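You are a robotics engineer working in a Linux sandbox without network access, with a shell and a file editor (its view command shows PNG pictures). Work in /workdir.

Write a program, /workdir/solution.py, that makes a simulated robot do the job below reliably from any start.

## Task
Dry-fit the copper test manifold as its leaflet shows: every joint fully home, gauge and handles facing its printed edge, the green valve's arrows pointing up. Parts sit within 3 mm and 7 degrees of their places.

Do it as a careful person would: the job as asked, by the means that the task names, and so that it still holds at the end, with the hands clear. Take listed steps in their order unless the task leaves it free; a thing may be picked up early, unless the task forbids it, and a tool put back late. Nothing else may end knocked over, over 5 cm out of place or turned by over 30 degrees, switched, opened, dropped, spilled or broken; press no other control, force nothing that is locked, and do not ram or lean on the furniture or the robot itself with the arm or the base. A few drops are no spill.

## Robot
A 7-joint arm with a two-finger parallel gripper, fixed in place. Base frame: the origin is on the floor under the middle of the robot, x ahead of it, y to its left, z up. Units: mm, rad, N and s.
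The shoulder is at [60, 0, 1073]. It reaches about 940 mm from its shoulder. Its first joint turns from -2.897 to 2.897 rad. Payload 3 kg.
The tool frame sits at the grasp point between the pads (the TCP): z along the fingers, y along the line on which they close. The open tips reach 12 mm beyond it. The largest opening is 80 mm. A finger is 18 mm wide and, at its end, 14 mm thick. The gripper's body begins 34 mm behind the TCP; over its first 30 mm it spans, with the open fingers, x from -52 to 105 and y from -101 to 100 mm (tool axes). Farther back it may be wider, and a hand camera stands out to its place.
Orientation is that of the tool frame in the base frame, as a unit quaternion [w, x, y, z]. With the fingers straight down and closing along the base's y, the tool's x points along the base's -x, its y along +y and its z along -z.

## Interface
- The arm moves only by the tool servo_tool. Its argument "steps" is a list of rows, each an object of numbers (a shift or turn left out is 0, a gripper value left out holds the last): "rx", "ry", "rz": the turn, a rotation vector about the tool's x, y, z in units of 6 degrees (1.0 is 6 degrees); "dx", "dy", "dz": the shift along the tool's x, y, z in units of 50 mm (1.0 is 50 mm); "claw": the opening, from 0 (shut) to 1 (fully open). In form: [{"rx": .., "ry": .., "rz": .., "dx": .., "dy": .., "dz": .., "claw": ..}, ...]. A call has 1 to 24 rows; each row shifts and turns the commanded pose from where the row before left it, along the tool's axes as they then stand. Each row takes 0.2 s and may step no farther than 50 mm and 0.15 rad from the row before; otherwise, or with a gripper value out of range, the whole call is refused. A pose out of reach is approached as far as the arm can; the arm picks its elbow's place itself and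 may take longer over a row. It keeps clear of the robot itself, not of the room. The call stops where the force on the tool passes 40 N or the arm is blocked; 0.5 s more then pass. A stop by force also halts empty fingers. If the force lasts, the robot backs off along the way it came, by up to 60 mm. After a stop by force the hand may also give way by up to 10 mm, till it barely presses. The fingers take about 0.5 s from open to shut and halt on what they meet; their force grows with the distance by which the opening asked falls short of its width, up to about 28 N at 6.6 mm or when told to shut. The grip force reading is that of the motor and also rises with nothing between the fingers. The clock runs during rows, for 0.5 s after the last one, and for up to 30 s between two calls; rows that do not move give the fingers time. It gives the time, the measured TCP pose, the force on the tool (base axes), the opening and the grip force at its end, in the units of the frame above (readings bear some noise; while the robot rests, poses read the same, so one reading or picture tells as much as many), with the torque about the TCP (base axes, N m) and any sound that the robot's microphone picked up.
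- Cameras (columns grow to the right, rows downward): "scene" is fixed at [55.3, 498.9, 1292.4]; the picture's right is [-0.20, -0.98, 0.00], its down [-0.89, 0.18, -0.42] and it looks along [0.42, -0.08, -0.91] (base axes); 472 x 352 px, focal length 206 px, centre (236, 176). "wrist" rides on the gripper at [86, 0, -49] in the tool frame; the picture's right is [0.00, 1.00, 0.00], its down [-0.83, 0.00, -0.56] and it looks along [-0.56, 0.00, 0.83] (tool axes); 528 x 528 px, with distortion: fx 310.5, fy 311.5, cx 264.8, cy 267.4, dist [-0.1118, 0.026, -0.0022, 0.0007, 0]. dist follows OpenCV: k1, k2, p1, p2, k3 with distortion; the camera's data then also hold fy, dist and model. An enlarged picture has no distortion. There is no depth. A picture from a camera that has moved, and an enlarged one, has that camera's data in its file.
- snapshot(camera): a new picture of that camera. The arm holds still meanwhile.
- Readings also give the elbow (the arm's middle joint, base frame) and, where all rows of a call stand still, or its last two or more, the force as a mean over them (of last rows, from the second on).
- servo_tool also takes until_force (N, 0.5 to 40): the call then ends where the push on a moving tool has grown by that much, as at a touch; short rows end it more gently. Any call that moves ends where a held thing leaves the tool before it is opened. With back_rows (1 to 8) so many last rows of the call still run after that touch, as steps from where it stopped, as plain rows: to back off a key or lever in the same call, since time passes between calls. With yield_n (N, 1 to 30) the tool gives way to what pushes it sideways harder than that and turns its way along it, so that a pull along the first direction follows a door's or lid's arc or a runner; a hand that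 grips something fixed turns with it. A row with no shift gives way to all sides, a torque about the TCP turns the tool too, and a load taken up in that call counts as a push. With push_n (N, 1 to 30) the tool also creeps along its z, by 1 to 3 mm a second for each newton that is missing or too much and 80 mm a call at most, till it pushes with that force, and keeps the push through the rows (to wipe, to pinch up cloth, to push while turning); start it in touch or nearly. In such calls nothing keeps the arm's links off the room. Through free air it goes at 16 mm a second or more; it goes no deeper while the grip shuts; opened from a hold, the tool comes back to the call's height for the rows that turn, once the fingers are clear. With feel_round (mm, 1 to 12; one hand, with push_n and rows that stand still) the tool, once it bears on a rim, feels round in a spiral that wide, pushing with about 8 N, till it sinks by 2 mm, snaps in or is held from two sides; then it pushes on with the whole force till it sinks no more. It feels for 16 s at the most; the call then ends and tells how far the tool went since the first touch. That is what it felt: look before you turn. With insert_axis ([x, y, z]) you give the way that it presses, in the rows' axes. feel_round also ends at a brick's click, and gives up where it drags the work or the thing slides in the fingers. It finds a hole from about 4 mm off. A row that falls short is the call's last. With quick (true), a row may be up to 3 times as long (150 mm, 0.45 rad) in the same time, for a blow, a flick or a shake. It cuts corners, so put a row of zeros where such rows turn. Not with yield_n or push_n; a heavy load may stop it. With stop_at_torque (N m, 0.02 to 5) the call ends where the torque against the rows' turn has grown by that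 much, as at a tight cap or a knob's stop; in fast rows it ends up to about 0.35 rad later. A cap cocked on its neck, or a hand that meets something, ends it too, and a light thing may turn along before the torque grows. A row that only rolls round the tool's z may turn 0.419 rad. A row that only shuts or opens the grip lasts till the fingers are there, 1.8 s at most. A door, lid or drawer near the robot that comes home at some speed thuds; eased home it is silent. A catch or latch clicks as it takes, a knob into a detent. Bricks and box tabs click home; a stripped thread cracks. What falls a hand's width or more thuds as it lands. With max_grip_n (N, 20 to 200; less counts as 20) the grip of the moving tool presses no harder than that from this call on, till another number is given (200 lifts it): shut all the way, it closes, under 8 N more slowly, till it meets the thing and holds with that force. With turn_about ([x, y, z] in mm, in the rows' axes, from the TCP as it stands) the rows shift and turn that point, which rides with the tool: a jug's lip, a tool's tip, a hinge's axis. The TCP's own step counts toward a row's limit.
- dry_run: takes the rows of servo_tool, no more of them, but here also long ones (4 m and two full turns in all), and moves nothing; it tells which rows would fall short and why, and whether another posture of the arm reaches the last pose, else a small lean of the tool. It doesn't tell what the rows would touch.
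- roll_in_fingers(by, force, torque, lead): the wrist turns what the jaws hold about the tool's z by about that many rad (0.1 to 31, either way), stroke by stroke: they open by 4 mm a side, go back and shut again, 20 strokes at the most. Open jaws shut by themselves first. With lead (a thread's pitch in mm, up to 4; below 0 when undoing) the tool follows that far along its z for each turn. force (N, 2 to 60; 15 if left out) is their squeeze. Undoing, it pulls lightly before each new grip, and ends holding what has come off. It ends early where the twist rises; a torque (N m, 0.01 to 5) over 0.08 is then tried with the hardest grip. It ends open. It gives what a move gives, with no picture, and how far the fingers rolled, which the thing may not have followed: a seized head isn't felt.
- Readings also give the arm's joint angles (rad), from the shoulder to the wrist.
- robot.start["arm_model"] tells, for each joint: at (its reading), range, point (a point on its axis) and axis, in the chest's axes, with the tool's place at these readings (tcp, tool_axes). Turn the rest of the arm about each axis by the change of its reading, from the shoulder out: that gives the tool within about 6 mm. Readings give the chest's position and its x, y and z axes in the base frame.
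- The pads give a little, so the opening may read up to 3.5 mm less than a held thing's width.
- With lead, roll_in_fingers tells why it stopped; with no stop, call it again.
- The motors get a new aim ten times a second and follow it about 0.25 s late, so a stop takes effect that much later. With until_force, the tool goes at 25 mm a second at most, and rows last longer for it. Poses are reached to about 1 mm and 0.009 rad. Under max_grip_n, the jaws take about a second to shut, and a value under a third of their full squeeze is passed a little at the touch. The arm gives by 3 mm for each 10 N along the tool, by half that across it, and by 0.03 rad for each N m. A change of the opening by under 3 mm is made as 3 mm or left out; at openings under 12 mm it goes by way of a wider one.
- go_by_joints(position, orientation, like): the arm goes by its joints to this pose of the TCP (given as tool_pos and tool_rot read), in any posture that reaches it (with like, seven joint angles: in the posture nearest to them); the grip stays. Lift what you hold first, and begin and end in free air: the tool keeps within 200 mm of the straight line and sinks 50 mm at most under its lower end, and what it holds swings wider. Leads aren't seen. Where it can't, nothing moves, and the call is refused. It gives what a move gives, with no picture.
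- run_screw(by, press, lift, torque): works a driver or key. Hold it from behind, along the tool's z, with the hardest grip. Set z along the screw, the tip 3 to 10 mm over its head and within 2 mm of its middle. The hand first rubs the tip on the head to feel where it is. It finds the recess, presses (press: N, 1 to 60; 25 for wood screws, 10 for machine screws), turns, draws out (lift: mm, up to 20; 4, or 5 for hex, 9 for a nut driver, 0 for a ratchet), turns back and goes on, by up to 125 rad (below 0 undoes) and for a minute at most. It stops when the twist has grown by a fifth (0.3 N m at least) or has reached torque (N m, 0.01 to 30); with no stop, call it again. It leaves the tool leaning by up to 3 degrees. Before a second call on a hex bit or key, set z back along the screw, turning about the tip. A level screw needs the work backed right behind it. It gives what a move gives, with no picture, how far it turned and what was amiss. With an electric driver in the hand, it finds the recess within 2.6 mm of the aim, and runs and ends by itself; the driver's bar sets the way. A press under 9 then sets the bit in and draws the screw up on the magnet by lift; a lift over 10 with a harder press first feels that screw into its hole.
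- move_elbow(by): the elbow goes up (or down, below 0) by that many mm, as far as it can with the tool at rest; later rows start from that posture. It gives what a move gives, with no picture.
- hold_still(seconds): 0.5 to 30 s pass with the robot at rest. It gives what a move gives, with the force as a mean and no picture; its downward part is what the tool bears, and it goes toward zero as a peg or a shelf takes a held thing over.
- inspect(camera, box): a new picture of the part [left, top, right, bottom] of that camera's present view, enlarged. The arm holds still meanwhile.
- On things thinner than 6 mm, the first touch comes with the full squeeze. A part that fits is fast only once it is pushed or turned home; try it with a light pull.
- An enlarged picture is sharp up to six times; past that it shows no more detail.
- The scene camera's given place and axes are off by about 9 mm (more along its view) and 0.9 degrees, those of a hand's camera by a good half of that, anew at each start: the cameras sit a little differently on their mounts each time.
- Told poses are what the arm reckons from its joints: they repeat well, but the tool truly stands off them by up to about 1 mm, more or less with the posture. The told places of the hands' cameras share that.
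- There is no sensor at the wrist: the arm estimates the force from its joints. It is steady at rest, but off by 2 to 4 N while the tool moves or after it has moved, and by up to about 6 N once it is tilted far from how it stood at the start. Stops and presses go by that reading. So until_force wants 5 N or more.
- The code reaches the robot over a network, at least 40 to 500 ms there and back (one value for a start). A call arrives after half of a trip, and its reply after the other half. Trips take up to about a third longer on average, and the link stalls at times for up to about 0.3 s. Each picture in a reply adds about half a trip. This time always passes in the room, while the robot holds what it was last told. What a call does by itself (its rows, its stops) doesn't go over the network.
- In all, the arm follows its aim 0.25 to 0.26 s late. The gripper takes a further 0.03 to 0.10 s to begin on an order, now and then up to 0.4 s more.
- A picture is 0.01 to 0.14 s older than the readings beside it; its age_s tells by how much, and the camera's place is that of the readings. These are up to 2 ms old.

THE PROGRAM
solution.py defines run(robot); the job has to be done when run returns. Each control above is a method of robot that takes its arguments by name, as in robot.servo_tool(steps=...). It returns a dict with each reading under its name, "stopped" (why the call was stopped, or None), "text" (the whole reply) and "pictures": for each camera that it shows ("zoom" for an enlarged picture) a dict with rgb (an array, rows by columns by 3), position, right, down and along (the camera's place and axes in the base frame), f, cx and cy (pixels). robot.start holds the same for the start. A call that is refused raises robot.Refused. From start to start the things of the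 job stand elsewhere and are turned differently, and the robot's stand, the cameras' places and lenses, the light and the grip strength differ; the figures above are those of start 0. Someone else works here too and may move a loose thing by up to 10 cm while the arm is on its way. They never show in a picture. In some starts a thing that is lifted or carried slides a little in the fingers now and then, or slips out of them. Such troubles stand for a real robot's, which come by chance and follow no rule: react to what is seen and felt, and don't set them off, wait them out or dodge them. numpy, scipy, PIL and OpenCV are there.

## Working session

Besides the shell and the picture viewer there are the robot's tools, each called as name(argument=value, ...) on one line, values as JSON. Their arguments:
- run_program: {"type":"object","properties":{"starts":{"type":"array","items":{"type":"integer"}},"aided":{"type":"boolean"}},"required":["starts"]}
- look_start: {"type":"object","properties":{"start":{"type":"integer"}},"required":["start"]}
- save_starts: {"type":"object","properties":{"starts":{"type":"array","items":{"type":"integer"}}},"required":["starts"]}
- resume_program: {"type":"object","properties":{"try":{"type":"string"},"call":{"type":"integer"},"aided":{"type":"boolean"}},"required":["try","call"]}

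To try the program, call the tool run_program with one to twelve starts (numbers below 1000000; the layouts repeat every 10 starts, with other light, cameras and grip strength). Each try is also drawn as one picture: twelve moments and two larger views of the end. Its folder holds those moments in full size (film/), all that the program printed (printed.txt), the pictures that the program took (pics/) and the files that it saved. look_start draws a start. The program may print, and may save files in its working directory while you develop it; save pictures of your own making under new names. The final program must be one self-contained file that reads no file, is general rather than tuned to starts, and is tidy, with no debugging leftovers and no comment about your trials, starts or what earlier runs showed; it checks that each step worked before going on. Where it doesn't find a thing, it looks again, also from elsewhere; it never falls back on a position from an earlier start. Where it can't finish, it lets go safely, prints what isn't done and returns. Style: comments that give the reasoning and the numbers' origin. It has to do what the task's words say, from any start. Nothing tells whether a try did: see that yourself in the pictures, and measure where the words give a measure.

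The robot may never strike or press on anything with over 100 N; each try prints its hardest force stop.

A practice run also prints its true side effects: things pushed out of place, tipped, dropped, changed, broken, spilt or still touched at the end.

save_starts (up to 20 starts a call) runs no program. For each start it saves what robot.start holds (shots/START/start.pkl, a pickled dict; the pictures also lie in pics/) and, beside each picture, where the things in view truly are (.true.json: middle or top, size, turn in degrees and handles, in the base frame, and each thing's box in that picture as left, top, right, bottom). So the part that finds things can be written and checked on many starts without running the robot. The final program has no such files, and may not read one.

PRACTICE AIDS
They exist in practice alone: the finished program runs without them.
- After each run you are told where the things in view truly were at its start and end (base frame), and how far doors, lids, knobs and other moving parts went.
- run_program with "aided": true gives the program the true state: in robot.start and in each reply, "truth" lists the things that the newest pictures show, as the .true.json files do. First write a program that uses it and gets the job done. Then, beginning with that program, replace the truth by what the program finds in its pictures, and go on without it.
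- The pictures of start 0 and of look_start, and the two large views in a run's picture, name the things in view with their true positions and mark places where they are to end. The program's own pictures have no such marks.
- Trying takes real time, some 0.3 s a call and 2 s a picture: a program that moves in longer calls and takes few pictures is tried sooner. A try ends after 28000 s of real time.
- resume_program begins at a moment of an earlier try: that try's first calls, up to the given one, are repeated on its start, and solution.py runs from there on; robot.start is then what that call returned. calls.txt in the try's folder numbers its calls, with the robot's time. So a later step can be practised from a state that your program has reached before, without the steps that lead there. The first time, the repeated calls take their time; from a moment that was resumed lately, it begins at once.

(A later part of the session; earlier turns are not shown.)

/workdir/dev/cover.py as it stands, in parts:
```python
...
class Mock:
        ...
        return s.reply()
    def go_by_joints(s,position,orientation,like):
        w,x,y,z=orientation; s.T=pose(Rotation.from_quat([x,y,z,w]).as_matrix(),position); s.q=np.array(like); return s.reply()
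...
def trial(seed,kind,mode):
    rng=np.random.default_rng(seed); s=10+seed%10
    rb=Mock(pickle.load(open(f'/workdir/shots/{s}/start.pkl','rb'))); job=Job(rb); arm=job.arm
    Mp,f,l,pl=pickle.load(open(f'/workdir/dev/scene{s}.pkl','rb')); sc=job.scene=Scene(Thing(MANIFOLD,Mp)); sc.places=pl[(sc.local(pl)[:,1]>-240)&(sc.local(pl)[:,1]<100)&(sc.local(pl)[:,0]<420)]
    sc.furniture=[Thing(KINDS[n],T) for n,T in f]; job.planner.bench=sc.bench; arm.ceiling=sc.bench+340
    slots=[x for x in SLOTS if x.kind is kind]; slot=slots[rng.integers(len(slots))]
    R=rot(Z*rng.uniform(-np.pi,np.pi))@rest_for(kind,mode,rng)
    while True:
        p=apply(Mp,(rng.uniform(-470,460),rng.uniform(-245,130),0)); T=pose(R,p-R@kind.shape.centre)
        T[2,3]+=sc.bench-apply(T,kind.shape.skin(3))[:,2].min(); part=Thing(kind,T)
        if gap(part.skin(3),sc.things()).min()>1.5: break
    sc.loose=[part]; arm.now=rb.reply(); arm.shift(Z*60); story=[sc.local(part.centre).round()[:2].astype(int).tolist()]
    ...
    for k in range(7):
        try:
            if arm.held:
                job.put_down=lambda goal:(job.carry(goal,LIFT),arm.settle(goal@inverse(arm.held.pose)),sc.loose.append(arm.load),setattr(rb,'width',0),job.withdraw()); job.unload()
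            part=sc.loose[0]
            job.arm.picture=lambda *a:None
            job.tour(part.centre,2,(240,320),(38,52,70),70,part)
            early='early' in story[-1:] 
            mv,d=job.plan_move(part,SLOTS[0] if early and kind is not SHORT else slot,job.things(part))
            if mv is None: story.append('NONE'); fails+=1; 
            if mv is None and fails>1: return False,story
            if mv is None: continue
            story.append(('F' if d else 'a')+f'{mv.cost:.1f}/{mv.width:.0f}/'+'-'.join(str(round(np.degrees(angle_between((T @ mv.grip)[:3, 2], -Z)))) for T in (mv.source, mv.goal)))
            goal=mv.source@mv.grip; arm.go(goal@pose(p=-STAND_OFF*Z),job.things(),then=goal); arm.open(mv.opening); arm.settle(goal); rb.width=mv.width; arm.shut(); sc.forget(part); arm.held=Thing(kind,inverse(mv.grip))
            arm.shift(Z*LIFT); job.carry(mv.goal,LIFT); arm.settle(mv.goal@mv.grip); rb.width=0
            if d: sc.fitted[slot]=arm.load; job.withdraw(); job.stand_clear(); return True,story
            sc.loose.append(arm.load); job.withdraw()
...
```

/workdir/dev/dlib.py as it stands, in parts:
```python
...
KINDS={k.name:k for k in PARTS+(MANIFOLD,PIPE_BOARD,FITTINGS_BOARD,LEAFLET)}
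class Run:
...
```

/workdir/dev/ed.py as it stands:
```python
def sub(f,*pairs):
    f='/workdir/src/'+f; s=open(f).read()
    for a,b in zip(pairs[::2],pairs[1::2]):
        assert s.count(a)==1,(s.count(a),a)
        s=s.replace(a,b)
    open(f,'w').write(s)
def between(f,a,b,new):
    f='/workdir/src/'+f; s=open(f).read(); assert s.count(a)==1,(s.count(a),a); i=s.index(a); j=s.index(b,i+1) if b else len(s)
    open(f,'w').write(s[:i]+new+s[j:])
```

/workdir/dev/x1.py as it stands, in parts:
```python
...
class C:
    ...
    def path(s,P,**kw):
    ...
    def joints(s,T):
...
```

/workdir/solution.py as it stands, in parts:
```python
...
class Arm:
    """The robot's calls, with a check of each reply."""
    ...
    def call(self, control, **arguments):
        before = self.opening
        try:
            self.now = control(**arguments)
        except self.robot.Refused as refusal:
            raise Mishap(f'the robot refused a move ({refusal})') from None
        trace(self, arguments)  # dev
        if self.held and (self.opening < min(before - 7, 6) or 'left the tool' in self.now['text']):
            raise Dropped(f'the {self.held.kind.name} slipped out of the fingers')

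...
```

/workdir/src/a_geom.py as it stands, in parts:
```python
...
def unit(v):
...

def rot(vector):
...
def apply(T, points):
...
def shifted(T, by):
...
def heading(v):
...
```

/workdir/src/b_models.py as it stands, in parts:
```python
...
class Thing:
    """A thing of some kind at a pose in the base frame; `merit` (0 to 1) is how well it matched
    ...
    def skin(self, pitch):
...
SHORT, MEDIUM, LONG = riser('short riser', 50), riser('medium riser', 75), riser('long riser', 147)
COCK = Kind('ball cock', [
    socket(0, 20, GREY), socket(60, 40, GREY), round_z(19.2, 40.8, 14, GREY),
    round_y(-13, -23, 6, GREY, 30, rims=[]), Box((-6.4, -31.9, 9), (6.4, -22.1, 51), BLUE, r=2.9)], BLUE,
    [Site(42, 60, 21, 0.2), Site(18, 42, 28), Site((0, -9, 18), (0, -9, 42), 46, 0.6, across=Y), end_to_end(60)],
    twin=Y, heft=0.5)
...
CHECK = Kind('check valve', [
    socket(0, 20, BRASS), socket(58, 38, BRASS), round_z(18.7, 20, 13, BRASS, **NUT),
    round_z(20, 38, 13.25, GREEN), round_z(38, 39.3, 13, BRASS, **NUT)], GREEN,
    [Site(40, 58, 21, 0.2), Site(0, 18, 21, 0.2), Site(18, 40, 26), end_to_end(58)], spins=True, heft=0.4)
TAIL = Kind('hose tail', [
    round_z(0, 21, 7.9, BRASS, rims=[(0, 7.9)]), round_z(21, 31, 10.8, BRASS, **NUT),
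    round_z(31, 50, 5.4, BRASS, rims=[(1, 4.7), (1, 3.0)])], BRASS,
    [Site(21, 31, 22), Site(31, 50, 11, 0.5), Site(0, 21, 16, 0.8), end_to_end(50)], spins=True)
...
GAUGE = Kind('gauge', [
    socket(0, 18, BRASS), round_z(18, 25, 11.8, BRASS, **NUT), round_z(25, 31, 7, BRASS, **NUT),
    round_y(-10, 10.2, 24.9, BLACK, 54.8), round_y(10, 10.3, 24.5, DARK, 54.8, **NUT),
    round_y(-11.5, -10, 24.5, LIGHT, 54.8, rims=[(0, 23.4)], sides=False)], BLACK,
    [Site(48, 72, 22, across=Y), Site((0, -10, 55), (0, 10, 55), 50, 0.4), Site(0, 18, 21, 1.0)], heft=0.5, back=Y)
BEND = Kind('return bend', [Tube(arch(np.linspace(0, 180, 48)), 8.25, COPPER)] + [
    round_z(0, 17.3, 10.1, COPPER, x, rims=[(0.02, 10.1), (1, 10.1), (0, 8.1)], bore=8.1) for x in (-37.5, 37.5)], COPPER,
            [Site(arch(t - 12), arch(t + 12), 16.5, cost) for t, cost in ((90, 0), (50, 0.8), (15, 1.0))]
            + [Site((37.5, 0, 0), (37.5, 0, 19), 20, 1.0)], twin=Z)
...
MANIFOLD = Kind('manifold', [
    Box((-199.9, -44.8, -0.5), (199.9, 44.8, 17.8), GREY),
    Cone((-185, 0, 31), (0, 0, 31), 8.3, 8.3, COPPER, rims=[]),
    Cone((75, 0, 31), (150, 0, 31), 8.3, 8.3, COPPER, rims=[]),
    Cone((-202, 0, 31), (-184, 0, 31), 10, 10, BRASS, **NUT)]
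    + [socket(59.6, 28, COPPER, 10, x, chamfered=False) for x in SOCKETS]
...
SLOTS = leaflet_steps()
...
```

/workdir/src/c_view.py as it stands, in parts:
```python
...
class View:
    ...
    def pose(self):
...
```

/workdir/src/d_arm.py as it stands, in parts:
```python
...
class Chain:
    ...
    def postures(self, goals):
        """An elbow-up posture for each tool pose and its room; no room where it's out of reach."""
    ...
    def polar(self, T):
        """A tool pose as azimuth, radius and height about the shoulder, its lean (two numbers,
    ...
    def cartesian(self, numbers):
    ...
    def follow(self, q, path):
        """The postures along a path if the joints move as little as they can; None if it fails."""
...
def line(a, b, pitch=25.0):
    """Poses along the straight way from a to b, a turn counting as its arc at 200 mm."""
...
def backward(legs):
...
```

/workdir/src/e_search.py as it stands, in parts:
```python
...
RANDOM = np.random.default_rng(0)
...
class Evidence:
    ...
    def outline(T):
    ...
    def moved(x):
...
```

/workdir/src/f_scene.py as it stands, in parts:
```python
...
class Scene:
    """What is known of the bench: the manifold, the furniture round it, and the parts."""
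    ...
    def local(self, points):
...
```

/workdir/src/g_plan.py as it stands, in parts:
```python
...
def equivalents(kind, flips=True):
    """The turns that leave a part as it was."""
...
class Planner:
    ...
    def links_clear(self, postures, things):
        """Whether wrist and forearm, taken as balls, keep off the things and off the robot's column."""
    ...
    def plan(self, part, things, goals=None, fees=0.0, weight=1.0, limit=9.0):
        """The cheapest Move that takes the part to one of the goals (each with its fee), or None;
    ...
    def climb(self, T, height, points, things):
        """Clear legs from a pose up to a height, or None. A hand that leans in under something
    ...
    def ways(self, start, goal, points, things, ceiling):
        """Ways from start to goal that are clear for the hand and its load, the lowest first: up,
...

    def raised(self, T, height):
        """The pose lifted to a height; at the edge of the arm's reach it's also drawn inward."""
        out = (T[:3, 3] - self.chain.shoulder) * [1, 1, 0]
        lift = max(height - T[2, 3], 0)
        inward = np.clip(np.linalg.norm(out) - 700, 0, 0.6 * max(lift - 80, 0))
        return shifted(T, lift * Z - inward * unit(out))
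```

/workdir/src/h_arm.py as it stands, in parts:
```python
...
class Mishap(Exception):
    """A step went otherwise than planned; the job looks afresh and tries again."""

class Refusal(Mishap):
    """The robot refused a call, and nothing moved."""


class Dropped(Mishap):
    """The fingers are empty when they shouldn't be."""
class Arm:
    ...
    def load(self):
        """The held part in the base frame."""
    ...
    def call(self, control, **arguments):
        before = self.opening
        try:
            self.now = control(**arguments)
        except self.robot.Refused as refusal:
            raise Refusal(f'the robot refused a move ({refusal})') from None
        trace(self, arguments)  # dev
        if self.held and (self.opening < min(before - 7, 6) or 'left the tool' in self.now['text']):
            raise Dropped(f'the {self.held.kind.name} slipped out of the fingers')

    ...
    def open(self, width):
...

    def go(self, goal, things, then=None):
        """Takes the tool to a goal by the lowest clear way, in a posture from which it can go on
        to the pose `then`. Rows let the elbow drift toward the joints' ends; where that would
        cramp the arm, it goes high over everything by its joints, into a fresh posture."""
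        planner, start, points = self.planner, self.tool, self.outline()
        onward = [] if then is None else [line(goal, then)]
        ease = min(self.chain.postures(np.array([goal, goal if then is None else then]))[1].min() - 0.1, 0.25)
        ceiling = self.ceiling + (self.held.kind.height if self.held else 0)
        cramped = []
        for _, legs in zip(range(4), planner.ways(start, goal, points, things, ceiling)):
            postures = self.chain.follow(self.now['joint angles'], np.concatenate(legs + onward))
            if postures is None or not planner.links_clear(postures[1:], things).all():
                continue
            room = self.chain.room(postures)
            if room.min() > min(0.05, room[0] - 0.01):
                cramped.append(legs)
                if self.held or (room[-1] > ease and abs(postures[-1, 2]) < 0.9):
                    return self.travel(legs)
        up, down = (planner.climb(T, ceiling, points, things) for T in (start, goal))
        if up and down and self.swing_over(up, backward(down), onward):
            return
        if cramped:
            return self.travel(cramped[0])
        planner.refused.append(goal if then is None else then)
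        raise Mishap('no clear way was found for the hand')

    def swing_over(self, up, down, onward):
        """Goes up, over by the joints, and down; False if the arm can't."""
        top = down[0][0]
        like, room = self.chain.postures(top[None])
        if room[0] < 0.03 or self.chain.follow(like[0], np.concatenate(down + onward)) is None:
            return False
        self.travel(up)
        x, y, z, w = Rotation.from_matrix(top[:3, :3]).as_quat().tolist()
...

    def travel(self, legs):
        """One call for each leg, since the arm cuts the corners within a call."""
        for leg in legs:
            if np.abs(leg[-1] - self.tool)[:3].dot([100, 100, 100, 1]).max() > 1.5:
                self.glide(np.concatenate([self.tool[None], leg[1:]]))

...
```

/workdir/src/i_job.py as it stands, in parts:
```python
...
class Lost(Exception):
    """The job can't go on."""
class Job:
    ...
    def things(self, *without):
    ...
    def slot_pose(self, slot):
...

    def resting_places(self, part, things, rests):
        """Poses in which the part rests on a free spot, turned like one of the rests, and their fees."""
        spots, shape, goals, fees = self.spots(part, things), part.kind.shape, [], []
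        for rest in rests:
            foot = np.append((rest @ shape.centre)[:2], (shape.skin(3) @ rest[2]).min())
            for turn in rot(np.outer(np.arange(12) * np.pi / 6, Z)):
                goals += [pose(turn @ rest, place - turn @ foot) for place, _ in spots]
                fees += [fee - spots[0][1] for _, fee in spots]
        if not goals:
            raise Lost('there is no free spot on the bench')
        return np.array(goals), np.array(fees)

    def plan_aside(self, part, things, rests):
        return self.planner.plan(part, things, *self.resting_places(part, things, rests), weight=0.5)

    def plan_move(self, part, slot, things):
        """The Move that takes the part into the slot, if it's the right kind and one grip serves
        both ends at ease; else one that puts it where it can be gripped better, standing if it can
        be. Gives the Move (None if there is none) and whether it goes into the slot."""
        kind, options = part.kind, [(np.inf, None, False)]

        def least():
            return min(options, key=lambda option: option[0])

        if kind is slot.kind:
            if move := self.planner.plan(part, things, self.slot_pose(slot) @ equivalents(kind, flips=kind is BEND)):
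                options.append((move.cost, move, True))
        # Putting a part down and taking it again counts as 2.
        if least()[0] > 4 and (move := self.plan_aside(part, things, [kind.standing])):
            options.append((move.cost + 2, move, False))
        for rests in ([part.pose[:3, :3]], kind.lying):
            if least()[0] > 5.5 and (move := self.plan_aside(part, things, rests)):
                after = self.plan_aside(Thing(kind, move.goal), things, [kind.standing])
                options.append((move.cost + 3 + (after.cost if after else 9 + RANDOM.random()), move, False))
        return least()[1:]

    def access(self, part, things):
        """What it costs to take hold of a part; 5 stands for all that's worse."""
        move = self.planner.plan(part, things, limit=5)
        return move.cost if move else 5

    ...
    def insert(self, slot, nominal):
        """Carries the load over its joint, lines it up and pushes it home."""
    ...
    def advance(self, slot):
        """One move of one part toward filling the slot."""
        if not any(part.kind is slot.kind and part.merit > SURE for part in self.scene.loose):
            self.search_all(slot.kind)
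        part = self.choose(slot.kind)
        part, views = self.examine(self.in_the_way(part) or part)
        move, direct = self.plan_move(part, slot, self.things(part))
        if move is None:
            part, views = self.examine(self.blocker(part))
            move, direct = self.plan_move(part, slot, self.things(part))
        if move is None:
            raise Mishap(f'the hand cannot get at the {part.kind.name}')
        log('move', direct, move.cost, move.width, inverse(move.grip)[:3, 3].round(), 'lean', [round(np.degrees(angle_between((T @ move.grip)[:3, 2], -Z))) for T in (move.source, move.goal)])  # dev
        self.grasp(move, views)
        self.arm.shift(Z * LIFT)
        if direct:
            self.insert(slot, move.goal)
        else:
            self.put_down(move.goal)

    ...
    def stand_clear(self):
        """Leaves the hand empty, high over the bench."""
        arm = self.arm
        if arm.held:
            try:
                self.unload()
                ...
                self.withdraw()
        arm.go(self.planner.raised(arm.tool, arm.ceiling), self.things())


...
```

```bash
cd /workdir; cat > dev/v.py <<'E'
import sys; sys.path.insert(0,'/workdir/dev')
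from cover import *
import cover
og=Arm.go
def go(self,goal,things,then=None):
    try: return og(self,goal,things,then)
    except Mishap as e:
        pl,start,points=self.planner,self.tool,self.outline(); onward=[] if then is None else [line(goal,then)]
        ceiling=self.ceiling+(self.held.kind.height if self.held else 0)
        print(' FAIL',e,'held',bool(self.held),'start',self.chain.polar(start),'goal',self.chain.polar(goal),'q',self.now['joint angles'])
        for _,legs in zip(range(4),pl.ways(start,goal,points,things,ceiling)):
            P=self.chain.follow(self.now['joint angles'],np.concatenate(legs+onward))
            print('   way',len(legs),None if P is None else (pl.links_clear(P[1:],things).all(),self.chain.room(P).min()))
        up,down=(pl.climb(T,ceiling,points,things) for T in (start,goal)); print('   climb',bool(up),bool(down), 'goalposture',*self.chain.postures(goal[None]))
        if down:
            like,room=self.chain.postures(down[-1][-1][None]); print('   top',like,room,self.chain.follow(like[0],np.concatenate(backward(down)+onward)) is not None)
        raise
Arm.go=go
for seed,k in ((6,SHORT),(0,CHECK),(3,CHECK),(8,CHECK),(16,CHECK),(11,SHORT)): print(seed,k.name,trial(seed,k,'lie'))
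E
python dev/v.py 2>&1 | cut -c1-250 | head -70
```

```text
 FAIL no clear way was found for the hand held True start [  1.37 528.83 790.67  -0.56  -0.56   2.36] goal [  1.29 640.49 938.99  -0.38  -0.69  -0.51] q [ 0.83  0.56  0.62  2.32 -1.97  0.86 -0.63]
   way 5 (np.True_, np.float64(0.035357735046544825))
   way 5 (np.True_, np.float64(0.02800507755945958))
   way 5 (np.True_, np.float64(0.02344576555144151))
   way 5 (np.True_, np.float64(0.021883531440598958))
   climb True True goalposture [[ 2.37  0.7  -0.94  2.2   0.87 -0.07  0.05]] [0.49]
   top [[ 1.31  0.02  0.    2.13 -0.94  0.45  1.27]] [0.8] False
 FAIL no clear way was found for the hand held True start [  1.46 491.79 790.67  -0.6   -0.51   2.27] goal [  1.3  641.77 938.99  -0.55  -0.56  -0.77] q [ 1.11  0.46  0.46  2.41 -1.87  0.82 -0.52]
   way 5 None
   way 5 None
   way 5 None
   way 5 None
   climb True True goalposture [[ 2.47  0.77 -1.14  2.21  0.04  0.13  1.07]] [0.39]
   top [[ 1.39  0.06 -0.    2.04 -0.96  0.72  1.51]] [0.57] False
6 short riser (True, [[-127, -105], 'F3.8/16/45-45', '!no clear way was found', 'F4.0/16/45-45', '!no clear way was found', 'F4.0/16/45-45'])
 FAIL no clear way was found for the hand held False start [  0.81 624.92 902.96   0.02   0.79   3.12] goal [   0.81  624.92 1070.13    0.02    0.79    3.12] q [ 0.79  1.09  0.03  0.79 -0.01  2.05 -3.11]
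   way 5 None
   climb True True goalposture [[0. 0. 0. 0. 0. 0. 0.]] [0.]
   top [[0. 0. 0. 0. 0. 0. 0.]] [0.] False
0 check valve (True, [[-219, -230], 'F4.0/26/45-45', '!no clear way was found'])
 FAIL no clear way was found for the hand held True start [  0.36 347.92 794.5   -0.77  -0.14   1.75] goal [  0.31 570.61 931.65  -0.42  -0.66  -0.57] q [ 1.22  0.3  -0.58  2.7  -1.18  0.68 -0.35]
   way 5 None
   way 5 None
   way 5 None
   way 5 None
   climb True True goalposture [[ 1.09  0.48 -0.48  2.19  1.65 -0.41 -0.79]] [0.16]
   top [[ 0.34 -0.19 -0.    2.33 -0.96  0.51  1.35]] [0.71] False
3 check valve (True, [[71, -210], 'F4.4/21/45-45', '!no clear way was found', 'F0.3/21/0-0'])
 FAIL no clear way was found for the hand held False start [  0.2  619.92 902.61   0.15   0.77   2.95] goal [   0.2   619.92 1069.78    0.15    0.77    2.95] q [ 0.15  1.02 -0.    0.91  0.12  1.99 -2.99]
   way 5 None
   climb True True goalposture [[0. 0. 0. 0. 0. 0. 0.]] [0.]
   top [[0. 0. 0. 0. 0. 0. 0.]] [0.] False
8 check valve (True, [[448, -125], 'F3.8/26/45-45', '!no clear way was found'])
16 check valve (True, [[-69, -210], 'a2.8/21/22-68', 'F0.3/21/0-0'])
 FAIL the arm fell short of a pose held False start [   1.4   625.88 1048.24   -0.46   -0.64   -0.62] goal [   1.4   625.88 1070.47   -0.46   -0.64   -0.62] q [ 2.81  0.47 -1.43  2.28 -0.28  0.19  1.02]
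   way 1 None
   way 5 None
   climb True True goalposture [[ 1.44  0.06 -0.01  2.17 -1.1   0.5   1.54]] [0.54]
   top [[ 1.44  0.06 -0.01  2.17 -1.1   0.5   1.54]] [0.54] True
11 short riser (True, [[89, -234], 'F3.5/16/45-45', '!the arm fell short of '])
```

```bash
cd /workdir; python - <<'E'
import sys; sys.path.insert(0,'dev')
from ed import *
between('g_plan.py',"    def raised(",None,'''    def routes(self, posture, start, goal, onward, points, things, ceiling):
        """Of the lowest few ways, those that the arm can follow from a posture, and on to the pose
        `onward`; each with the posture in which it ends."""
        for _, legs in zip(range(4), self.ways(start, goal, points, things, ceiling)):
            postures = self.chain.follow(posture, np.concatenate(legs + [line(goal, onward)]))
            if postures is not None and self.links_clear(postures[1:], things).all():
                room = self.chain.room(postures)
                if room.min() > min(0.05, room[0] - 0.01):
                    yield legs, postures[-1]

    def raised(self, T, height):
        """The pose lifted to a height; at the edge of the arm's reach it's also drawn inward."""
        out = (T[:3, 3] - self.chain.shoulder) * [1, 1, 0]
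        lift = max(height - T[2, 3], 0)
        inward = np.clip(np.linalg.norm(out) - 700, 0, 0.6 * max(lift - 80, 0))
        return shifted(T, lift * Z - inward * unit(out))

    def perch(self, T, height):
        """An easy, upright pose at a height, about over the given one."""
        azimuth, radius, _, _, _, roll = self.chain.polar(T)
        roll = np.clip(roll, 0.6 - self.chain.high[6], -0.6 - self.chain.low[6])
        return self.chain.cartesian(np.array([[azimuth, np.clip(radius, 420, 640), height, 0, 0, roll]]))[0]
''')
between('h_arm.py',"    def go(self","    def travel",'''    def go(self, goal, things, then=None):
        """Takes the tool to a goal by the lowest clear way, in a posture from which it can go on
        to the pose `then`. Rows let the elbow drift toward the joints' ends; where that would
        cramp the arm, it goes high over everything by its joints, into a fresh posture."""
        planner, start, now = self.planner, self.tool, self.now['joint angles']
        then, points = goal if then is None else then, self.outline()
        ceiling = self.ceiling + (self.held.kind.height if self.held else 0)
        (best,), (room,) = self.chain.postures(then[None])
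        cramped = None
        for legs, posture in planner.routes(now, start, goal, then, points, things, ceiling):
            if self.held or (self.chain.room(posture) > min(room - 0.1, 0.25) and abs(posture[2]) < max(0.9, abs(best[2]) + 0.2)):
                return self.travel(legs)
            cramped = cramped or legs
        # The way down is found backward from the best posture at its end, so it leads to that.
        before = self.chain.follow(best, line(then, goal)) if room > 0 else None
        if before is not None:
            up, down = (next(planner.routes(posture, T, *[planner.perch(T, ceiling)] * 2, points, things, ceiling), None)
                        for posture, T in ((now, start), (before[-1], goal)))
            if up and down:
                self.travel(up[0])
                self.swing(down[0][-1][-1], down[1])
                return self.travel(backward(down[0]))
        if cramped:
            return self.travel(cramped)
        planner.refused.append(then)
        raise Mishap('no clear way was found for the hand')

    def swing(self, goal, posture):
        """Goes to a pose high up by the joints."""
        x, y, z, w = Rotation.from_matrix(goal[:3, :3]).as_quat().tolist()
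        self.call(self.robot.go_by_joints, position=goal[:3, 3].tolist(), orientation=[w, x, y, z], like=posture.tolist())

''')
sub('h_arm.py','''class Refusal(Mishap):
    """The robot refused a call, and nothing moved."""


''','',"raise Refusal(f'the robot refused","raise Mishap(f'the robot refused")
sub('i_job.py',"arm.go(self.planner.raised(arm.tool, arm.ceiling), self.things())","arm.go(self.planner.perch(arm.tool, arm.ceiling), self.things())")
E
cat > dev/v.py <<'E'
import sys; sys.path.insert(0,'/workdir/dev')
from cover import *
for nm in ('011_start13','011_start14'):
    r=Run(nm); d=[np.abs(np.array(r.states[n+1]['q'])-a['like']).max() for n,(m,a) in r.calls.items() if m=='go_by_joints' and n+1 in r.states]; print(np.array(d))
for s in (12,14):
  rb=Mock(pickle.load(open(f'/workdir/shots/{s}/start.pkl','rb'))); job=Job(rb); arm=job.arm
  Mp,f,l,pl=pickle.load(open(f'/workdir/dev/scene{s}.pkl','rb')); sc=job.scene=Scene(Thing(MANIFOLD,Mp)); sc.places=pl[(sc.local(pl)[:,1]>-240)&(sc.local(pl)[:,1]<100)&(sc.local(pl)[:,0]<420)]
  sc.furniture=[Thing(KINDS[n],T) for n,T in f]; job.planner.bench=sc.bench
  for kind in (CHECK,TAIL):
   slot=[x for x in SLOTS if x.kind is kind][0]; sc.fitted={x:Thing(x.kind,Mp@x.pose) for x in SLOTS[:SLOTS.index(slot)]}
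   for xy in ((0,-200),(-400,-200)):
    p=apply(Mp,(*xy,0)); out=[]
    for h in range(0,360,45):
        R=rot(Z*(heading(p-arm.chain.shoulder)+np.radians(h)))@rot(Y*np.pi/2); T=pose(R,p-R@kind.shape.centre); T[2,3]+=sc.bench-apply(T,kind.shape.skin(3))[:,2].min(); part=Thing(kind,T)
        a=job.planner.plan(part,job.things(),job.slot_pose(slot)@equivalents(kind,False)); b=job.plan_aside(part,job.things(),[kind.standing])
        out.append(f'{h}:{a.cost if a else 99:.1f}/{b.cost if b else 99:.1f}')
    print(s,kind.name,round(np.linalg.norm((p-arm.chain.shoulder)[:2])),*out)
E
python dev/v.py
```

```text
[0.02 0.03 0.01 0.05 0.01]
[0.04 0.03 0.18 0.   0.05 0.01 0.03 0.16 0.01]
12 check valve 301 0:99.0/3.1 45:4.5/3.2 90:4.2/3.8 135:99.0/99.0 180:99.0/3.5 225:99.0/3.5 270:4.2/3.4 315:4.5/2.9
12 check valve 516 0:99.0/99.0 45:99.0/99.0 90:4.1/2.9 135:4.1/2.6 180:5.7/2.9 225:99.0/99.0 270:99.0/99.0 315:99.0/99.0
12 hose tail 301 0:99.0/4.5 45:5.0/3.6 90:3.4/99.0 135:99.0/99.0 180:99.0/4.6 225:99.0/4.4 270:3.4/3.8 315:4.3/3.3
12 hose tail 516 0:99.0/99.0 45:4.0/3.8 90:3.5/3.4 135:3.2/3.1 180:4.8/3.4 225:99.0/99.0 270:99.0/99.0 315:99.0/99.0
14 check valve 385 0:99.0/99.0 45:99.0/3.5 90:4.4/3.7 135:99.0/3.2 180:99.0/3.3 225:99.0/3.0 270:4.5/2.7 315:99.0/3.0
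14 check valve 631 0:99.0/2.6 45:99.0/3.5 90:4.4/3.0 135:4.4/2.6 180:99.0/2.6 225:99.0/3.7 270:99.0/99.0 315:99.0/3.0
14 hose tail 385 0:6.6/99.0 45:99.0/4.8 90:3.2/99.0 135:3.5/3.7 180:5.2/3.5 225:3.5/3.4 270:3.2/3.2 315:99.0/4.1
14 hose tail 631 0:4.6/3.1 45:3.9/4.0 90:3.2/3.6 135:3.2/3.1 180:4.1/3.1 225:5.1/3.7 270:5.2/99.0 315:4.5/4.1
```

```bash
cd /workdir; python - <<'E'
import sys; sys.path.insert(0,'dev')
from ed import *
between('i_job.py',"    def resting_places(","    def access(",'''    def resting_places(self, part, things, rests):
        """Poses in which the part rests on a free spot, turned like one of the rests, and their
        fees. A lying part is easiest to raise if its top points to the robot's left."""
        spots, shape, goals, fees = self.spots(part, things), part.kind.shape, [], []
        for rest in rests:
            foot = np.append((rest @ shape.centre)[:2], (shape.skin(3) @ rest[2]).min())
            for turn in rot(np.outer(np.arange(12) * np.pi / 6, Z)):
                for place, fee in spots:
                    goals.append(pose(turn @ rest, place - turn @ foot))
                    left = unit(np.cross(Z, place - self.arm.chain.shoulder))
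                    fees.append(fee - 3 * left @ turn @ rest[:, 2])
        if not goals:
            raise Lost('there is no free spot on the bench')
        return np.array(goals), fees - np.min(fees)

    def plan_aside(self, part, things, rests):
        return self.planner.plan(part, things, *self.resting_places(part, things, rests), weight=0.5)

    def plan_move(self, part, slot, things, look_ahead=True):
        """The Move that takes the part into the slot, if it's the right kind and one grip serves
        both ends at ease; else one that puts it where it can be gripped better, standing if it can
        be. Gives the cost to the end, the Move (or None) and whether that goes into the slot."""
        kind, options = part.kind, [(20.0, None, False)]

        def best():
            return min(options, key=lambda option: option[0])

        if kind is slot.kind:
            if move := self.planner.plan(part, things, self.slot_pose(slot) @ equivalents(kind, flips=kind is BEND)):
                options.append((move.cost, move, True))
        # Putting a part down and taking it again counts as 2.
        if best()[0] > 4 and (move := self.plan_aside(part, things, [kind.standing])):
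            options.append((move.cost + 2, move, False))
        for rests in ([part.pose[:3, :3]], kind.lying) if look_ahead else ():
            if best()[0] > 6 and (move := self.plan_aside(part, things, rests)):
                after = self.plan_move(Thing(kind, move.goal), slot, things, look_ahead=False)[0]
                options.append((move.cost + 2 + min(after, 9 + 2 * RANDOM.random()), move, False))
        return best()

''')
s=open('src/i_job.py').read().replace("        move, direct = self.plan_move","        _, move, direct = self.plan_move"); open('src/i_job.py','w').write(s)
E
sed -i 's/mv,d=job.plan_move/_,mv,d=job.plan_move/' dev/cover.py dev/t3.py
export OMP_NUM_THREADS=1 OPENBLAS_NUM_THREADS=1; (timeout 570 python dev/cover.py 0 20 wheel:lie short:lie cock:lie gauge:lie bend:lie > /tmp/o1 2>&1 & timeout 570 python dev/cover.py 0 20 tail:lie check:lie silencer:lie check:upside >/tmp/o2 2>&1; wait); cat /tmp/o1 /tmp/o2
```

```text
   1 True [-336, 111] a4.1/9/15-15 a4.3/21/57-33 F0.8/21/12-11
   13 True [-398, 110] a5.8/56/24-24 a4.8/21/15-79 F0.7/21/3-0
wheel:lie 20 of 20 moves 29 54 s
   1 False [-336, 111] NONE NONE
short:lie 19 of 20 moves 21 66 s
   1 False [-444, 38] a4.7/21/49-45 F0.1/28/0-0 !no clear way was found F0.2/28/0-0 !no clear way was found F0.2/28/0-0 !no clear way was found F0.2/28/0-0 !no clear way was found F0.2/28/0-0 !no clear way was found F0.3/21/0-0 !no clear way was found
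   9 False [384, -235] a4.5/21/14-79 !no clear way was found a3.8/60/14-14 F6.8/21/14-79 !no clear way was found a3.3/46/14-14 !no clear way was found a3.3/46/14-14 a3.3/46/14-14 F6.7/46/18-79 !no clear way was found
   12 True [-363, 91] a0.9/28/11-11 F3.1/28/34-56 !no clear way was found a2.0/28/56-34 F0.7/21/0-0
   18 False [-393, 119] NONE NONE
cock:lie 17 of 20 moves 41 87 s
   1 False [-336, 111] NONE NONE
   6 True [-127, -105] a2.0/50/34-34 !no clear way was found a3.5/50/45-45 F4.3/50/56-40
   7 True [-191, 83] early a1.2/50/11-11 a2.4/50/23-67 F0.4/50/0-0
   9 True [196, 98] early a1.4/50/0-0 F2.8/50/45-49 !no clear way was found
   11 True [89, -234] F4.6/50/56-40 !no clear way was found
   14 True [433, -133] a1.4/50/0-0 a3.7/50/22-69 !no clear way was found F6.0/50/56-54
gauge:lie 19 of 20 moves 32 50 s
   0 True [-455, 60] F4.6/20/45-45 !no clear way was found F5.6/20/34-56 !no clear way was found
   1 False [-444, 38] NONE NONE
   3 True [71, -210] F4.6/20/45-45 !no clear way was found
   4 True [-26, -84] a2.5/20/11-11 F4.8/20/45-45 !no clear way was found
   5 True [-204, -225] F4.9/20/45-45 !no clear way was found
   6 False [-151, -107] early NONE NONE
   8 True [-123, -205] F5.8/20/23-67 !no clear way was found a2.0/20/0-0 F4.2/20/45-45 !no clear way was found
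   10 True [-170, -139] a2.1/20/0-0 F4.4/20/45-45 !the arm fell short of  F1.0/16/31-31
   13 False [-468, 96] NONE NONE
   14 True [2, -159] a2.2/20/0-0 F4.8/20/45-45 !no clear way was found
   18 False [-393, 119] NONE NONE
   19 True [-414, -129] F5.1/20/45-45 !no clear way was found F4.2/20/45-45
bend:lie 16 of 20 moves 25 49 s
   1 False [-444, 38] NONE NONE
   2 True [208, -175] a3.9/16/5-5 !no clear way was found a5.0/50/6-6 F5.2/11/31-56
   4 False [36, 93] NONE NONE
   13 True [-227, -216] F5.4/22/28-56 !no clear way was found
   14 False [-411, -2] NONE NONE
tail:lie 17 of 20 moves 26 146 s
   0 True [-219, -230] F4.0/26/45-45 !no clear way was found
   1 False [-444, 38] NONE NONE
   2 False [208, -175] a3.8/58/4-11 a1.8/26/11-11 a1.8/26/11-11 a1.8/26/11-11 a1.8/26/11-11 a1.8/26/11-11 a1.8/26/11-11
   3 True [71, -210] F4.4/21/45-45 !no clear way was found F0.3/21/0-0
   4 False [36, 93] NONE NONE
   8 True [448, -125] F3.8/26/45-45 !no clear way was found
```

```bash
cd /workdir; cat > dev/v.py <<'E'
import sys; sys.path.insert(0,'/workdir/dev')
from cover import *
import cover
og=Arm.go
def show(self,tag,q,start,goal,then,points,things,ceiling):
    pl=self.planner; out=[]
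    for _,legs in zip(range(4),pl.ways(start,goal,points,things,ceiling)):
        path=np.concatenate(legs+[line(goal,then)]); P=self.chain.follow(q,path)
        if P is None:
            n=max([k for k in range(1,len(path)) if self.chain.follow(q,path[:k]) is not None],default=0); out.append(f'stuck{n}/{[len(l) for l in legs]} {self.chain.follow(q,path[:n])[-1] if n else ""}')
        else: out.append(f'{pl.links_clear(P[1:],things).all()} {self.chain.room(P).min():.2f} {self.chain.room(P)[0]:.2f}')
    print('   ',tag,out[:2])
def go(self,goal,things,then=None):
    try: return og(self,goal,things,then)
    except Mishap as e:
        pl,start,points=self.planner,self.tool,self.outline(); then=goal if then is None else then; q=self.now['joint angles']
        ceiling=self.ceiling+(self.held.kind.height if self.held else 0)
        print(' FAIL held',bool(self.held),'start',self.chain.polar(start),'goal',self.chain.polar(goal),'q',q)
        show(self,'dir',q,start,goal,then,points,things,ceiling)
        p=pl.perch(start,ceiling); show(self,'up',q,start,p,p,points,things,ceiling)
        b,room=self.chain.postures(then[None]); bf=self.chain.follow(b[0],line(then,goal)); print('    best',b,room,bf is not None)
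        if bf is not None: p=pl.perch(goal,ceiling); show(self,'down',bf[-1],goal,p,p,points,things,ceiling)
        raise Lost('x') if 0 else e
Arm.go=go
for seed,k in ((1,COCK),(9,COCK),(0,CHECK),(3,CHECK),(3,BEND),(6,GAUGE)): print(seed,k.name,trial(seed,k,'lie'))
E
python dev/v.py 2>&1 | cut -c1-250 | awk '/FAIL/{n++} /^[0-9]/{n=0} n<=1' | head -70
```

```text
 FAIL held False start [  1.37 463.16 888.23   0.18  -0.25   0.62] goal [  1.4  622.05 888.23   0.13   0.28   2.69] q [ 1.26  0.35 -0.08  2.11 -2.62 -0.52  1.91]
    dir ['stuck2/[19] [ 1.28  0.39 -0.08  2.05 -2.68 -0.56  1.87]', 'stuck6/[2, 2, 19, 2, 2] [ 1.28  0.39 -0.08  2.05 -2.68 -0.56  1.87]']
    up ['stuck1/[9] [ 1.26  0.35 -0.08  2.11 -2.62 -0.52  1.91]', 'stuck4/[2, 9, 4, 2, 2] [ 1.29  0.31 -0.1   2.1  -2.66 -0.56  1.96]']
    best [[ 1.36  0.59  0.    1.66  0.13  1.18 -2.79]] [0.85] True
    down ['True 0.85 0.85', 'True 0.85 0.85']
1 ball cock (False, [[-444, 38], 'a4.7/21/49-45', 'F0.1/28/0-0', '!no clear way was found', 'F0.2/28/0-0', '!no clear way was found', 'F0.2/28/0-0', '!no clear way was found', 'F0.2/28/0-0', '!no clear way was found', 'F0.2/28/0-0', '!no clear way wa
 FAIL held False start [ -0.97 428.05 874.66   0.23   0.2    2.28] goal [ -0.71 333.98 817.68  -0.    -0.24  -0.64] q [-0.4   0.14 -0.62  2.47  0.41  0.82 -2.67]
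    dir ['False 0.14 0.56', 'stuck27/[2, 2, 25, 4, 2] [-0.63 -0.21 -0.13  3.03 -0.04  0.11  0.41]']
    up ['True 0.52 0.56', 'True 0.56 0.56']
    best [[-0.2   0.45 -0.29  2.54  2.4   0.09 -1.48]] [0.46] True
    down ['stuck1/[12] [-0.5   0.17  0.06  2.7   2.09 -0.09 -1.18]', 'stuck3/[2, 12, 5, 2, 2] [-0.5   0.17  0.06  2.7   2.09 -0.09 -1.18]']
9 ball cock (False, [[384, -235], 'a4.5/21/14-79', '!no clear way was found', 'a3.8/60/14-14', '!no clear way was found', 'a4.8/21/14-79', '!no clear way was found', 'a3.5/46/14-14', 'F6.8/21/14-79', '!no clear way was found', 'a3.3/46/14-14', '!no c
 FAIL held False start [  0.81 624.92 902.96   0.02   0.79   3.12] goal [   0.81  624.92 1070.13    0.     -0.      3.05] q [ 0.78  1.09  0.05  0.79 -0.02  2.05 -3.11]
    dir ['stuck6/[2, 8, 8, 2, 2] [ 0.78  1.09  0.05  0.6  -0.02  2.24 -3.11]']
    up ['stuck6/[2, 8, 8, 2, 2] [ 0.78  1.09  0.05  0.6  -0.02  2.24 -3.11]']
    best [[ 0.81  0.23 -0.    1.76  0.    1.14 -3.05]] [0.6] True
    down ['True 0.60 0.60', 'True 0.60 0.60']
0 check valve (True, [[-219, -230], 'F4.0/26/45-45', '!no clear way was found'])
 FAIL held True start [  0.36 347.92 794.5   -0.77  -0.14   1.75] goal [  0.31 570.61 931.65  -0.42  -0.66  -0.57] q [ 0.28  0.27  0.33  2.68 -1.34  0.9  -0.27]
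    dir ['stuck32/[2, 8, 21, 2, 2] [-0.    0.14  0.31  2.33 -1.65  0.42  2.05]', 'stuck34/[2, 9, 21, 3, 2] [-0.04  0.14  0.35  2.33 -1.65  0.43  2.04]']
    up ['True 0.26 0.36', 'True 0.23 0.36']
    best [[ 1.11  0.58 -0.5   2.29  1.24 -0.4  -0.3 ]] [0.18] True
    down ['stuck7/[2, 9, 8, 2, 2] [ 0.94  0.29 -0.36  2.    2.12 -0.57 -1.45]']
3 check valve (True, [[71, -210], 'F4.4/21/45-45', '!no clear way was found', 'F0.3/21/0-0'])
 FAIL held False start [  0.16 614.78 963.82   0.12   0.78   2.99] goal [   0.16  614.78 1069.65    0.     -0.      2.99] q [ 0.12  0.95 -0.    0.88  0.1   2.09 -3.01]
    dir ['stuck6/[2, 6, 8, 2, 2] [ 0.12  0.98  0.    0.67  0.11  2.27 -2.99]']
    up ['stuck6/[2, 6, 8, 2, 2] [ 0.12  0.98  0.    0.67  0.11  2.27 -2.99]']
    best [[ 0.16  0.2   0.    1.81 -0.    1.13 -2.99]] [0.66] True
    down ['True 0.66 0.66', 'True 0.66 0.66']
3 return bend (True, [[71, -210], 'F4.6/20/45-45', '!no clear way was found'])
6 gauge (True, [[-127, -105], 'a2.0/50/34-34', 'F4.3/50/56-40'])
```

```bash
cd /workdir; wc -l src/*.py dev/*.py; cat src/d_arm.py
```

```text
   278 src/a_geom.py
   216 src/b_models.py
   245 src/c_view.py
   133 src/d_arm.py
   205 src/e_search.py
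   275 src/f_scene.py
   248 src/g_plan.py
   156 src/h_arm.py
   499 src/i_job.py
    88 dev/cover.py
   101 dev/dlib.py
     9 dev/ed.py
    58 dev/hooks.py
    23 dev/lean.py
    11 dev/ls_truth.py
    72 dev/mfit.py
    15 dev/mont.py
    39 dev/t.py
    21 dev/t2.py
    24 dev/t3.py
    13 dev/th.py
     9 dev/truth.py
    25 dev/v.py
    42 dev/x1.py
    50 dev/x2lib.py
    56 dev/xlib.py
  2911 total


# ----------------------------------------------------------------------------- arm

def downward(look, lean=0.0):
    """Fingers down with the camera looking toward the heading `look`; `lean` swings the
    fingertips that way."""
    return rot(Z * look) @ rot(-Y * lean) @ np.diag([-1.0, 1.0, -1.0])


class Chain:
    """The arm's kinematics from the model that the robot reports, for many postures at once."""

    def __init__(self, start):
        model = start['arm_model']
        chest = pose(np.array(start['chest axes']).T, start['chest position'])
        self.at = np.array(model['at'])
        self.low, self.high = np.array(model['range']).T
        self.low[3] = max(self.low[3], 0.5)     # the controller never straightens the elbow further
        self.points = apply(chest, model['point'])
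        self.axes = unit(np.array(model['axis']) @ chest[:3, :3].T)
        self.tool = chest @ pose(Rotation.from_matrix(np.array(model['tool_axes']).T).as_matrix(),
                                 model['tcp'])
        self.shoulder = self.points[0]

    def forward(self, q):
        """The tool's pose, and a point on each joint's axis with that axis."""
        T, points, axes = np.tile(np.eye(4), (len(q), 1, 1)), [], []
        for point, axis, turn in zip(self.points, self.axes, (q - self.at).T):
            points.append(T[:, :3, :3] @ point + T[:, :3, 3])
            axes.append(T[:, :3, :3] @ axis)
            R = rot(np.outer(turn, axis))
            T = T @ pose(R, point - R @ point)
        return T @ self.tool, np.stack(points, 1), np.stack(axes, 1)

    def room(self, q):
        """How far the nearest joint is from its end."""
        return np.minimum(q - self.low, self.high - q).min(-1)

    def solve(self, q, goals, rounds, tidy=0.0):
        """Damped least squares from q toward the goals. With `tidy` the spare freedom keeps the
        elbow up and the joints off their ends. Gives the postures and what is left over (mm,
        a turn counting as its arc at 300 mm)."""
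        for i in range(rounds + 1):
            T, points, axes = self.forward(q)
            miss = np.hstack([goals[:, :3, 3] - T[:, :3, 3],
                              300 * rotvec(goals[:, :3, :3] @ np.swapaxes(T[:, :3, :3], 1, 2))])
            left = np.linalg.norm(miss, axis=1)
            if i == rounds:
                return q, left
            Jt = np.concatenate([np.cross(axes, T[:, None, :3, 3] - points), 300 * axes], 2)
            J = np.swapaxes(Jt, 1, 2)
            undo = Jt @ np.linalg.inv(J @ Jt + np.eye(6) * (25 + 0.02 * left[:, None, None] ** 2))
            wish = np.maximum(self.low + 0.6 - q, 0) - np.maximum(q - self.high + 0.6, 0)
            wish[:, 2] -= 0.4 * q[:, 2]
            wish *= tidy * (i < rounds - 3)
            step = wish + (undo @ (miss[..., None] - J @ wish[..., None]))[..., 0]
            q = np.clip(q + step / np.maximum(np.abs(step).max(1, keepdims=True) / 0.5, 1), self.low, self.high)

    def postures(self, goals):
        """An elbow-up posture for each tool pose and its room; no room where it's out of reach."""
        azimuth = heading((goals[:, :3, 3] - 200 * goals[:, :3, 2] - self.shoulder).T)
        roll = self.roll(goals)
        best, merit = np.zeros((len(goals), 7)), np.full(len(goals), -1.0)
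        for wrist in (0.0, 1.2, -1.2):
            q = np.tile([0, 0.3, 0, 2.0, wrist, 0.8, 0], (len(goals), 1))
            q[:, 0], q[:, 6] = azimuth, np.clip(-roll - wrist * 0.7, self.low[6], self.high[6])
            q, left = self.solve(q, goals, 22, tidy=0.6)
            worth = np.where(left < 1, np.minimum(self.room(q), 0.5) - 0.05 * np.abs(q[:, 2]), -1)
            best[worth > merit], merit = q[worth > merit], np.maximum(merit, worth)
        return best, np.where(merit > -1, self.room(best), 0)

    def polar(self, T):
        """A tool pose as azimuth, radius and height about the shoulder, its lean (two numbers,
        along and across the radius) and its roll. The roll is wrapped opposite the middle of the
        last joint's range, so that going straight between such numbers never winds the wrist up."""
        offset = T[..., :3, 3] - self.shoulder
        azimuth = np.arctan2(offset[..., 1], offset[..., 0])
        R = rot(-azimuth[..., None] * Z) @ T[..., :3, :3]
        lean = unit(np.cross(-Z, R[..., 2])) * angle_between(-Z, R[..., 2])[..., None]
        upright = rot(-lean) @ R
        middle = -(self.low[6] + self.high[6]) / 2
        roll = middle + wrap(np.arctan2(-upright[..., 1, 0], -upright[..., 0, 0]) - middle)
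        return np.stack([azimuth, np.hypot(offset[..., 0], offset[..., 1]), T[..., 2, 3],
                         lean[..., 0], lean[..., 1], roll], -1)

    def roll(self, T):
        return self.polar(T)[..., 5]

    def cartesian(self, numbers):
        azimuth, radius, height, u, v, roll = numbers.T
        R = (rot(np.outer(azimuth, Z)) @ rot(np.column_stack([u, v, 0 * u])) @ rot(np.outer(roll, Z))
             @ downward(0))
        return pose(R, np.column_stack([self.shoulder[0] + radius * np.cos(azimuth),
                                        self.shoulder[1] + radius * np.sin(azimuth), height]))

    def arc(self, a, b, pitch=25.0):
        """Poses from a to b, going round the robot rather than past it."""
        a, b = self.polar(a), self.polar(b)
        span = np.abs(b - a) * [max(a[1], b[1]), 1, 1, 200, 200, 200]
        n = int(np.ceil(max(np.linalg.norm(span[:3]), np.linalg.norm(span[3:]), 1) / pitch))
        return self.cartesian(a + np.outer(np.linspace(0, 1, n + 1), b - a))

    def follow(self, q, path):
        """The postures along a path if the joints move as little as they can; None if it fails."""
        postures, q = [], np.array([q], float)
        for goal in path:
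            q, left = self.solve(q, goal[None], 3)
            if left[0] > 3:
                return None
            postures.append(q[0])
        return np.array(postures)


def line(a, b, pitch=25.0):
    """Poses along the straight way from a to b, a turn counting as its arc at 200 mm."""
    turn, shift = rotvec(b[:3, :3] @ a[:3, :3].T), b[:3, 3] - a[:3, 3]
    n = int(np.ceil(max(np.linalg.norm(shift), 200 * np.linalg.norm(turn), 1e-3) / pitch))
    s = np.linspace(0, 1, n + 1)
    return pose(rot(np.outer(s, turn)) @ a[:3, :3], a[:3, 3] + np.outer(s, shift))


def backward(legs):
    return [leg[::-1] for leg in legs[::-1]]


def rows_along(path):
    """servo_tool's rows from pose to pose: shifts in units of 50 mm, turns in units of 6 degrees.
    Steps are split so that none passes a row's limit of 0.15 rad."""
    path = np.concatenate([path[:1]] + [line(a, b, 29)[1:] for a, b in zip(path, path[1:])])
    steps = inverse(path[:-1]) @ path[1:]
    values = np.hstack([steps[:, :3, 3] / 50, rotvec(steps[:, :3, :3]) / np.radians(6)])
    return [dict(zip(('dx', 'dy', 'dz', 'rx', 'ry', 'rz'), map(float, row))) for row in values]
```

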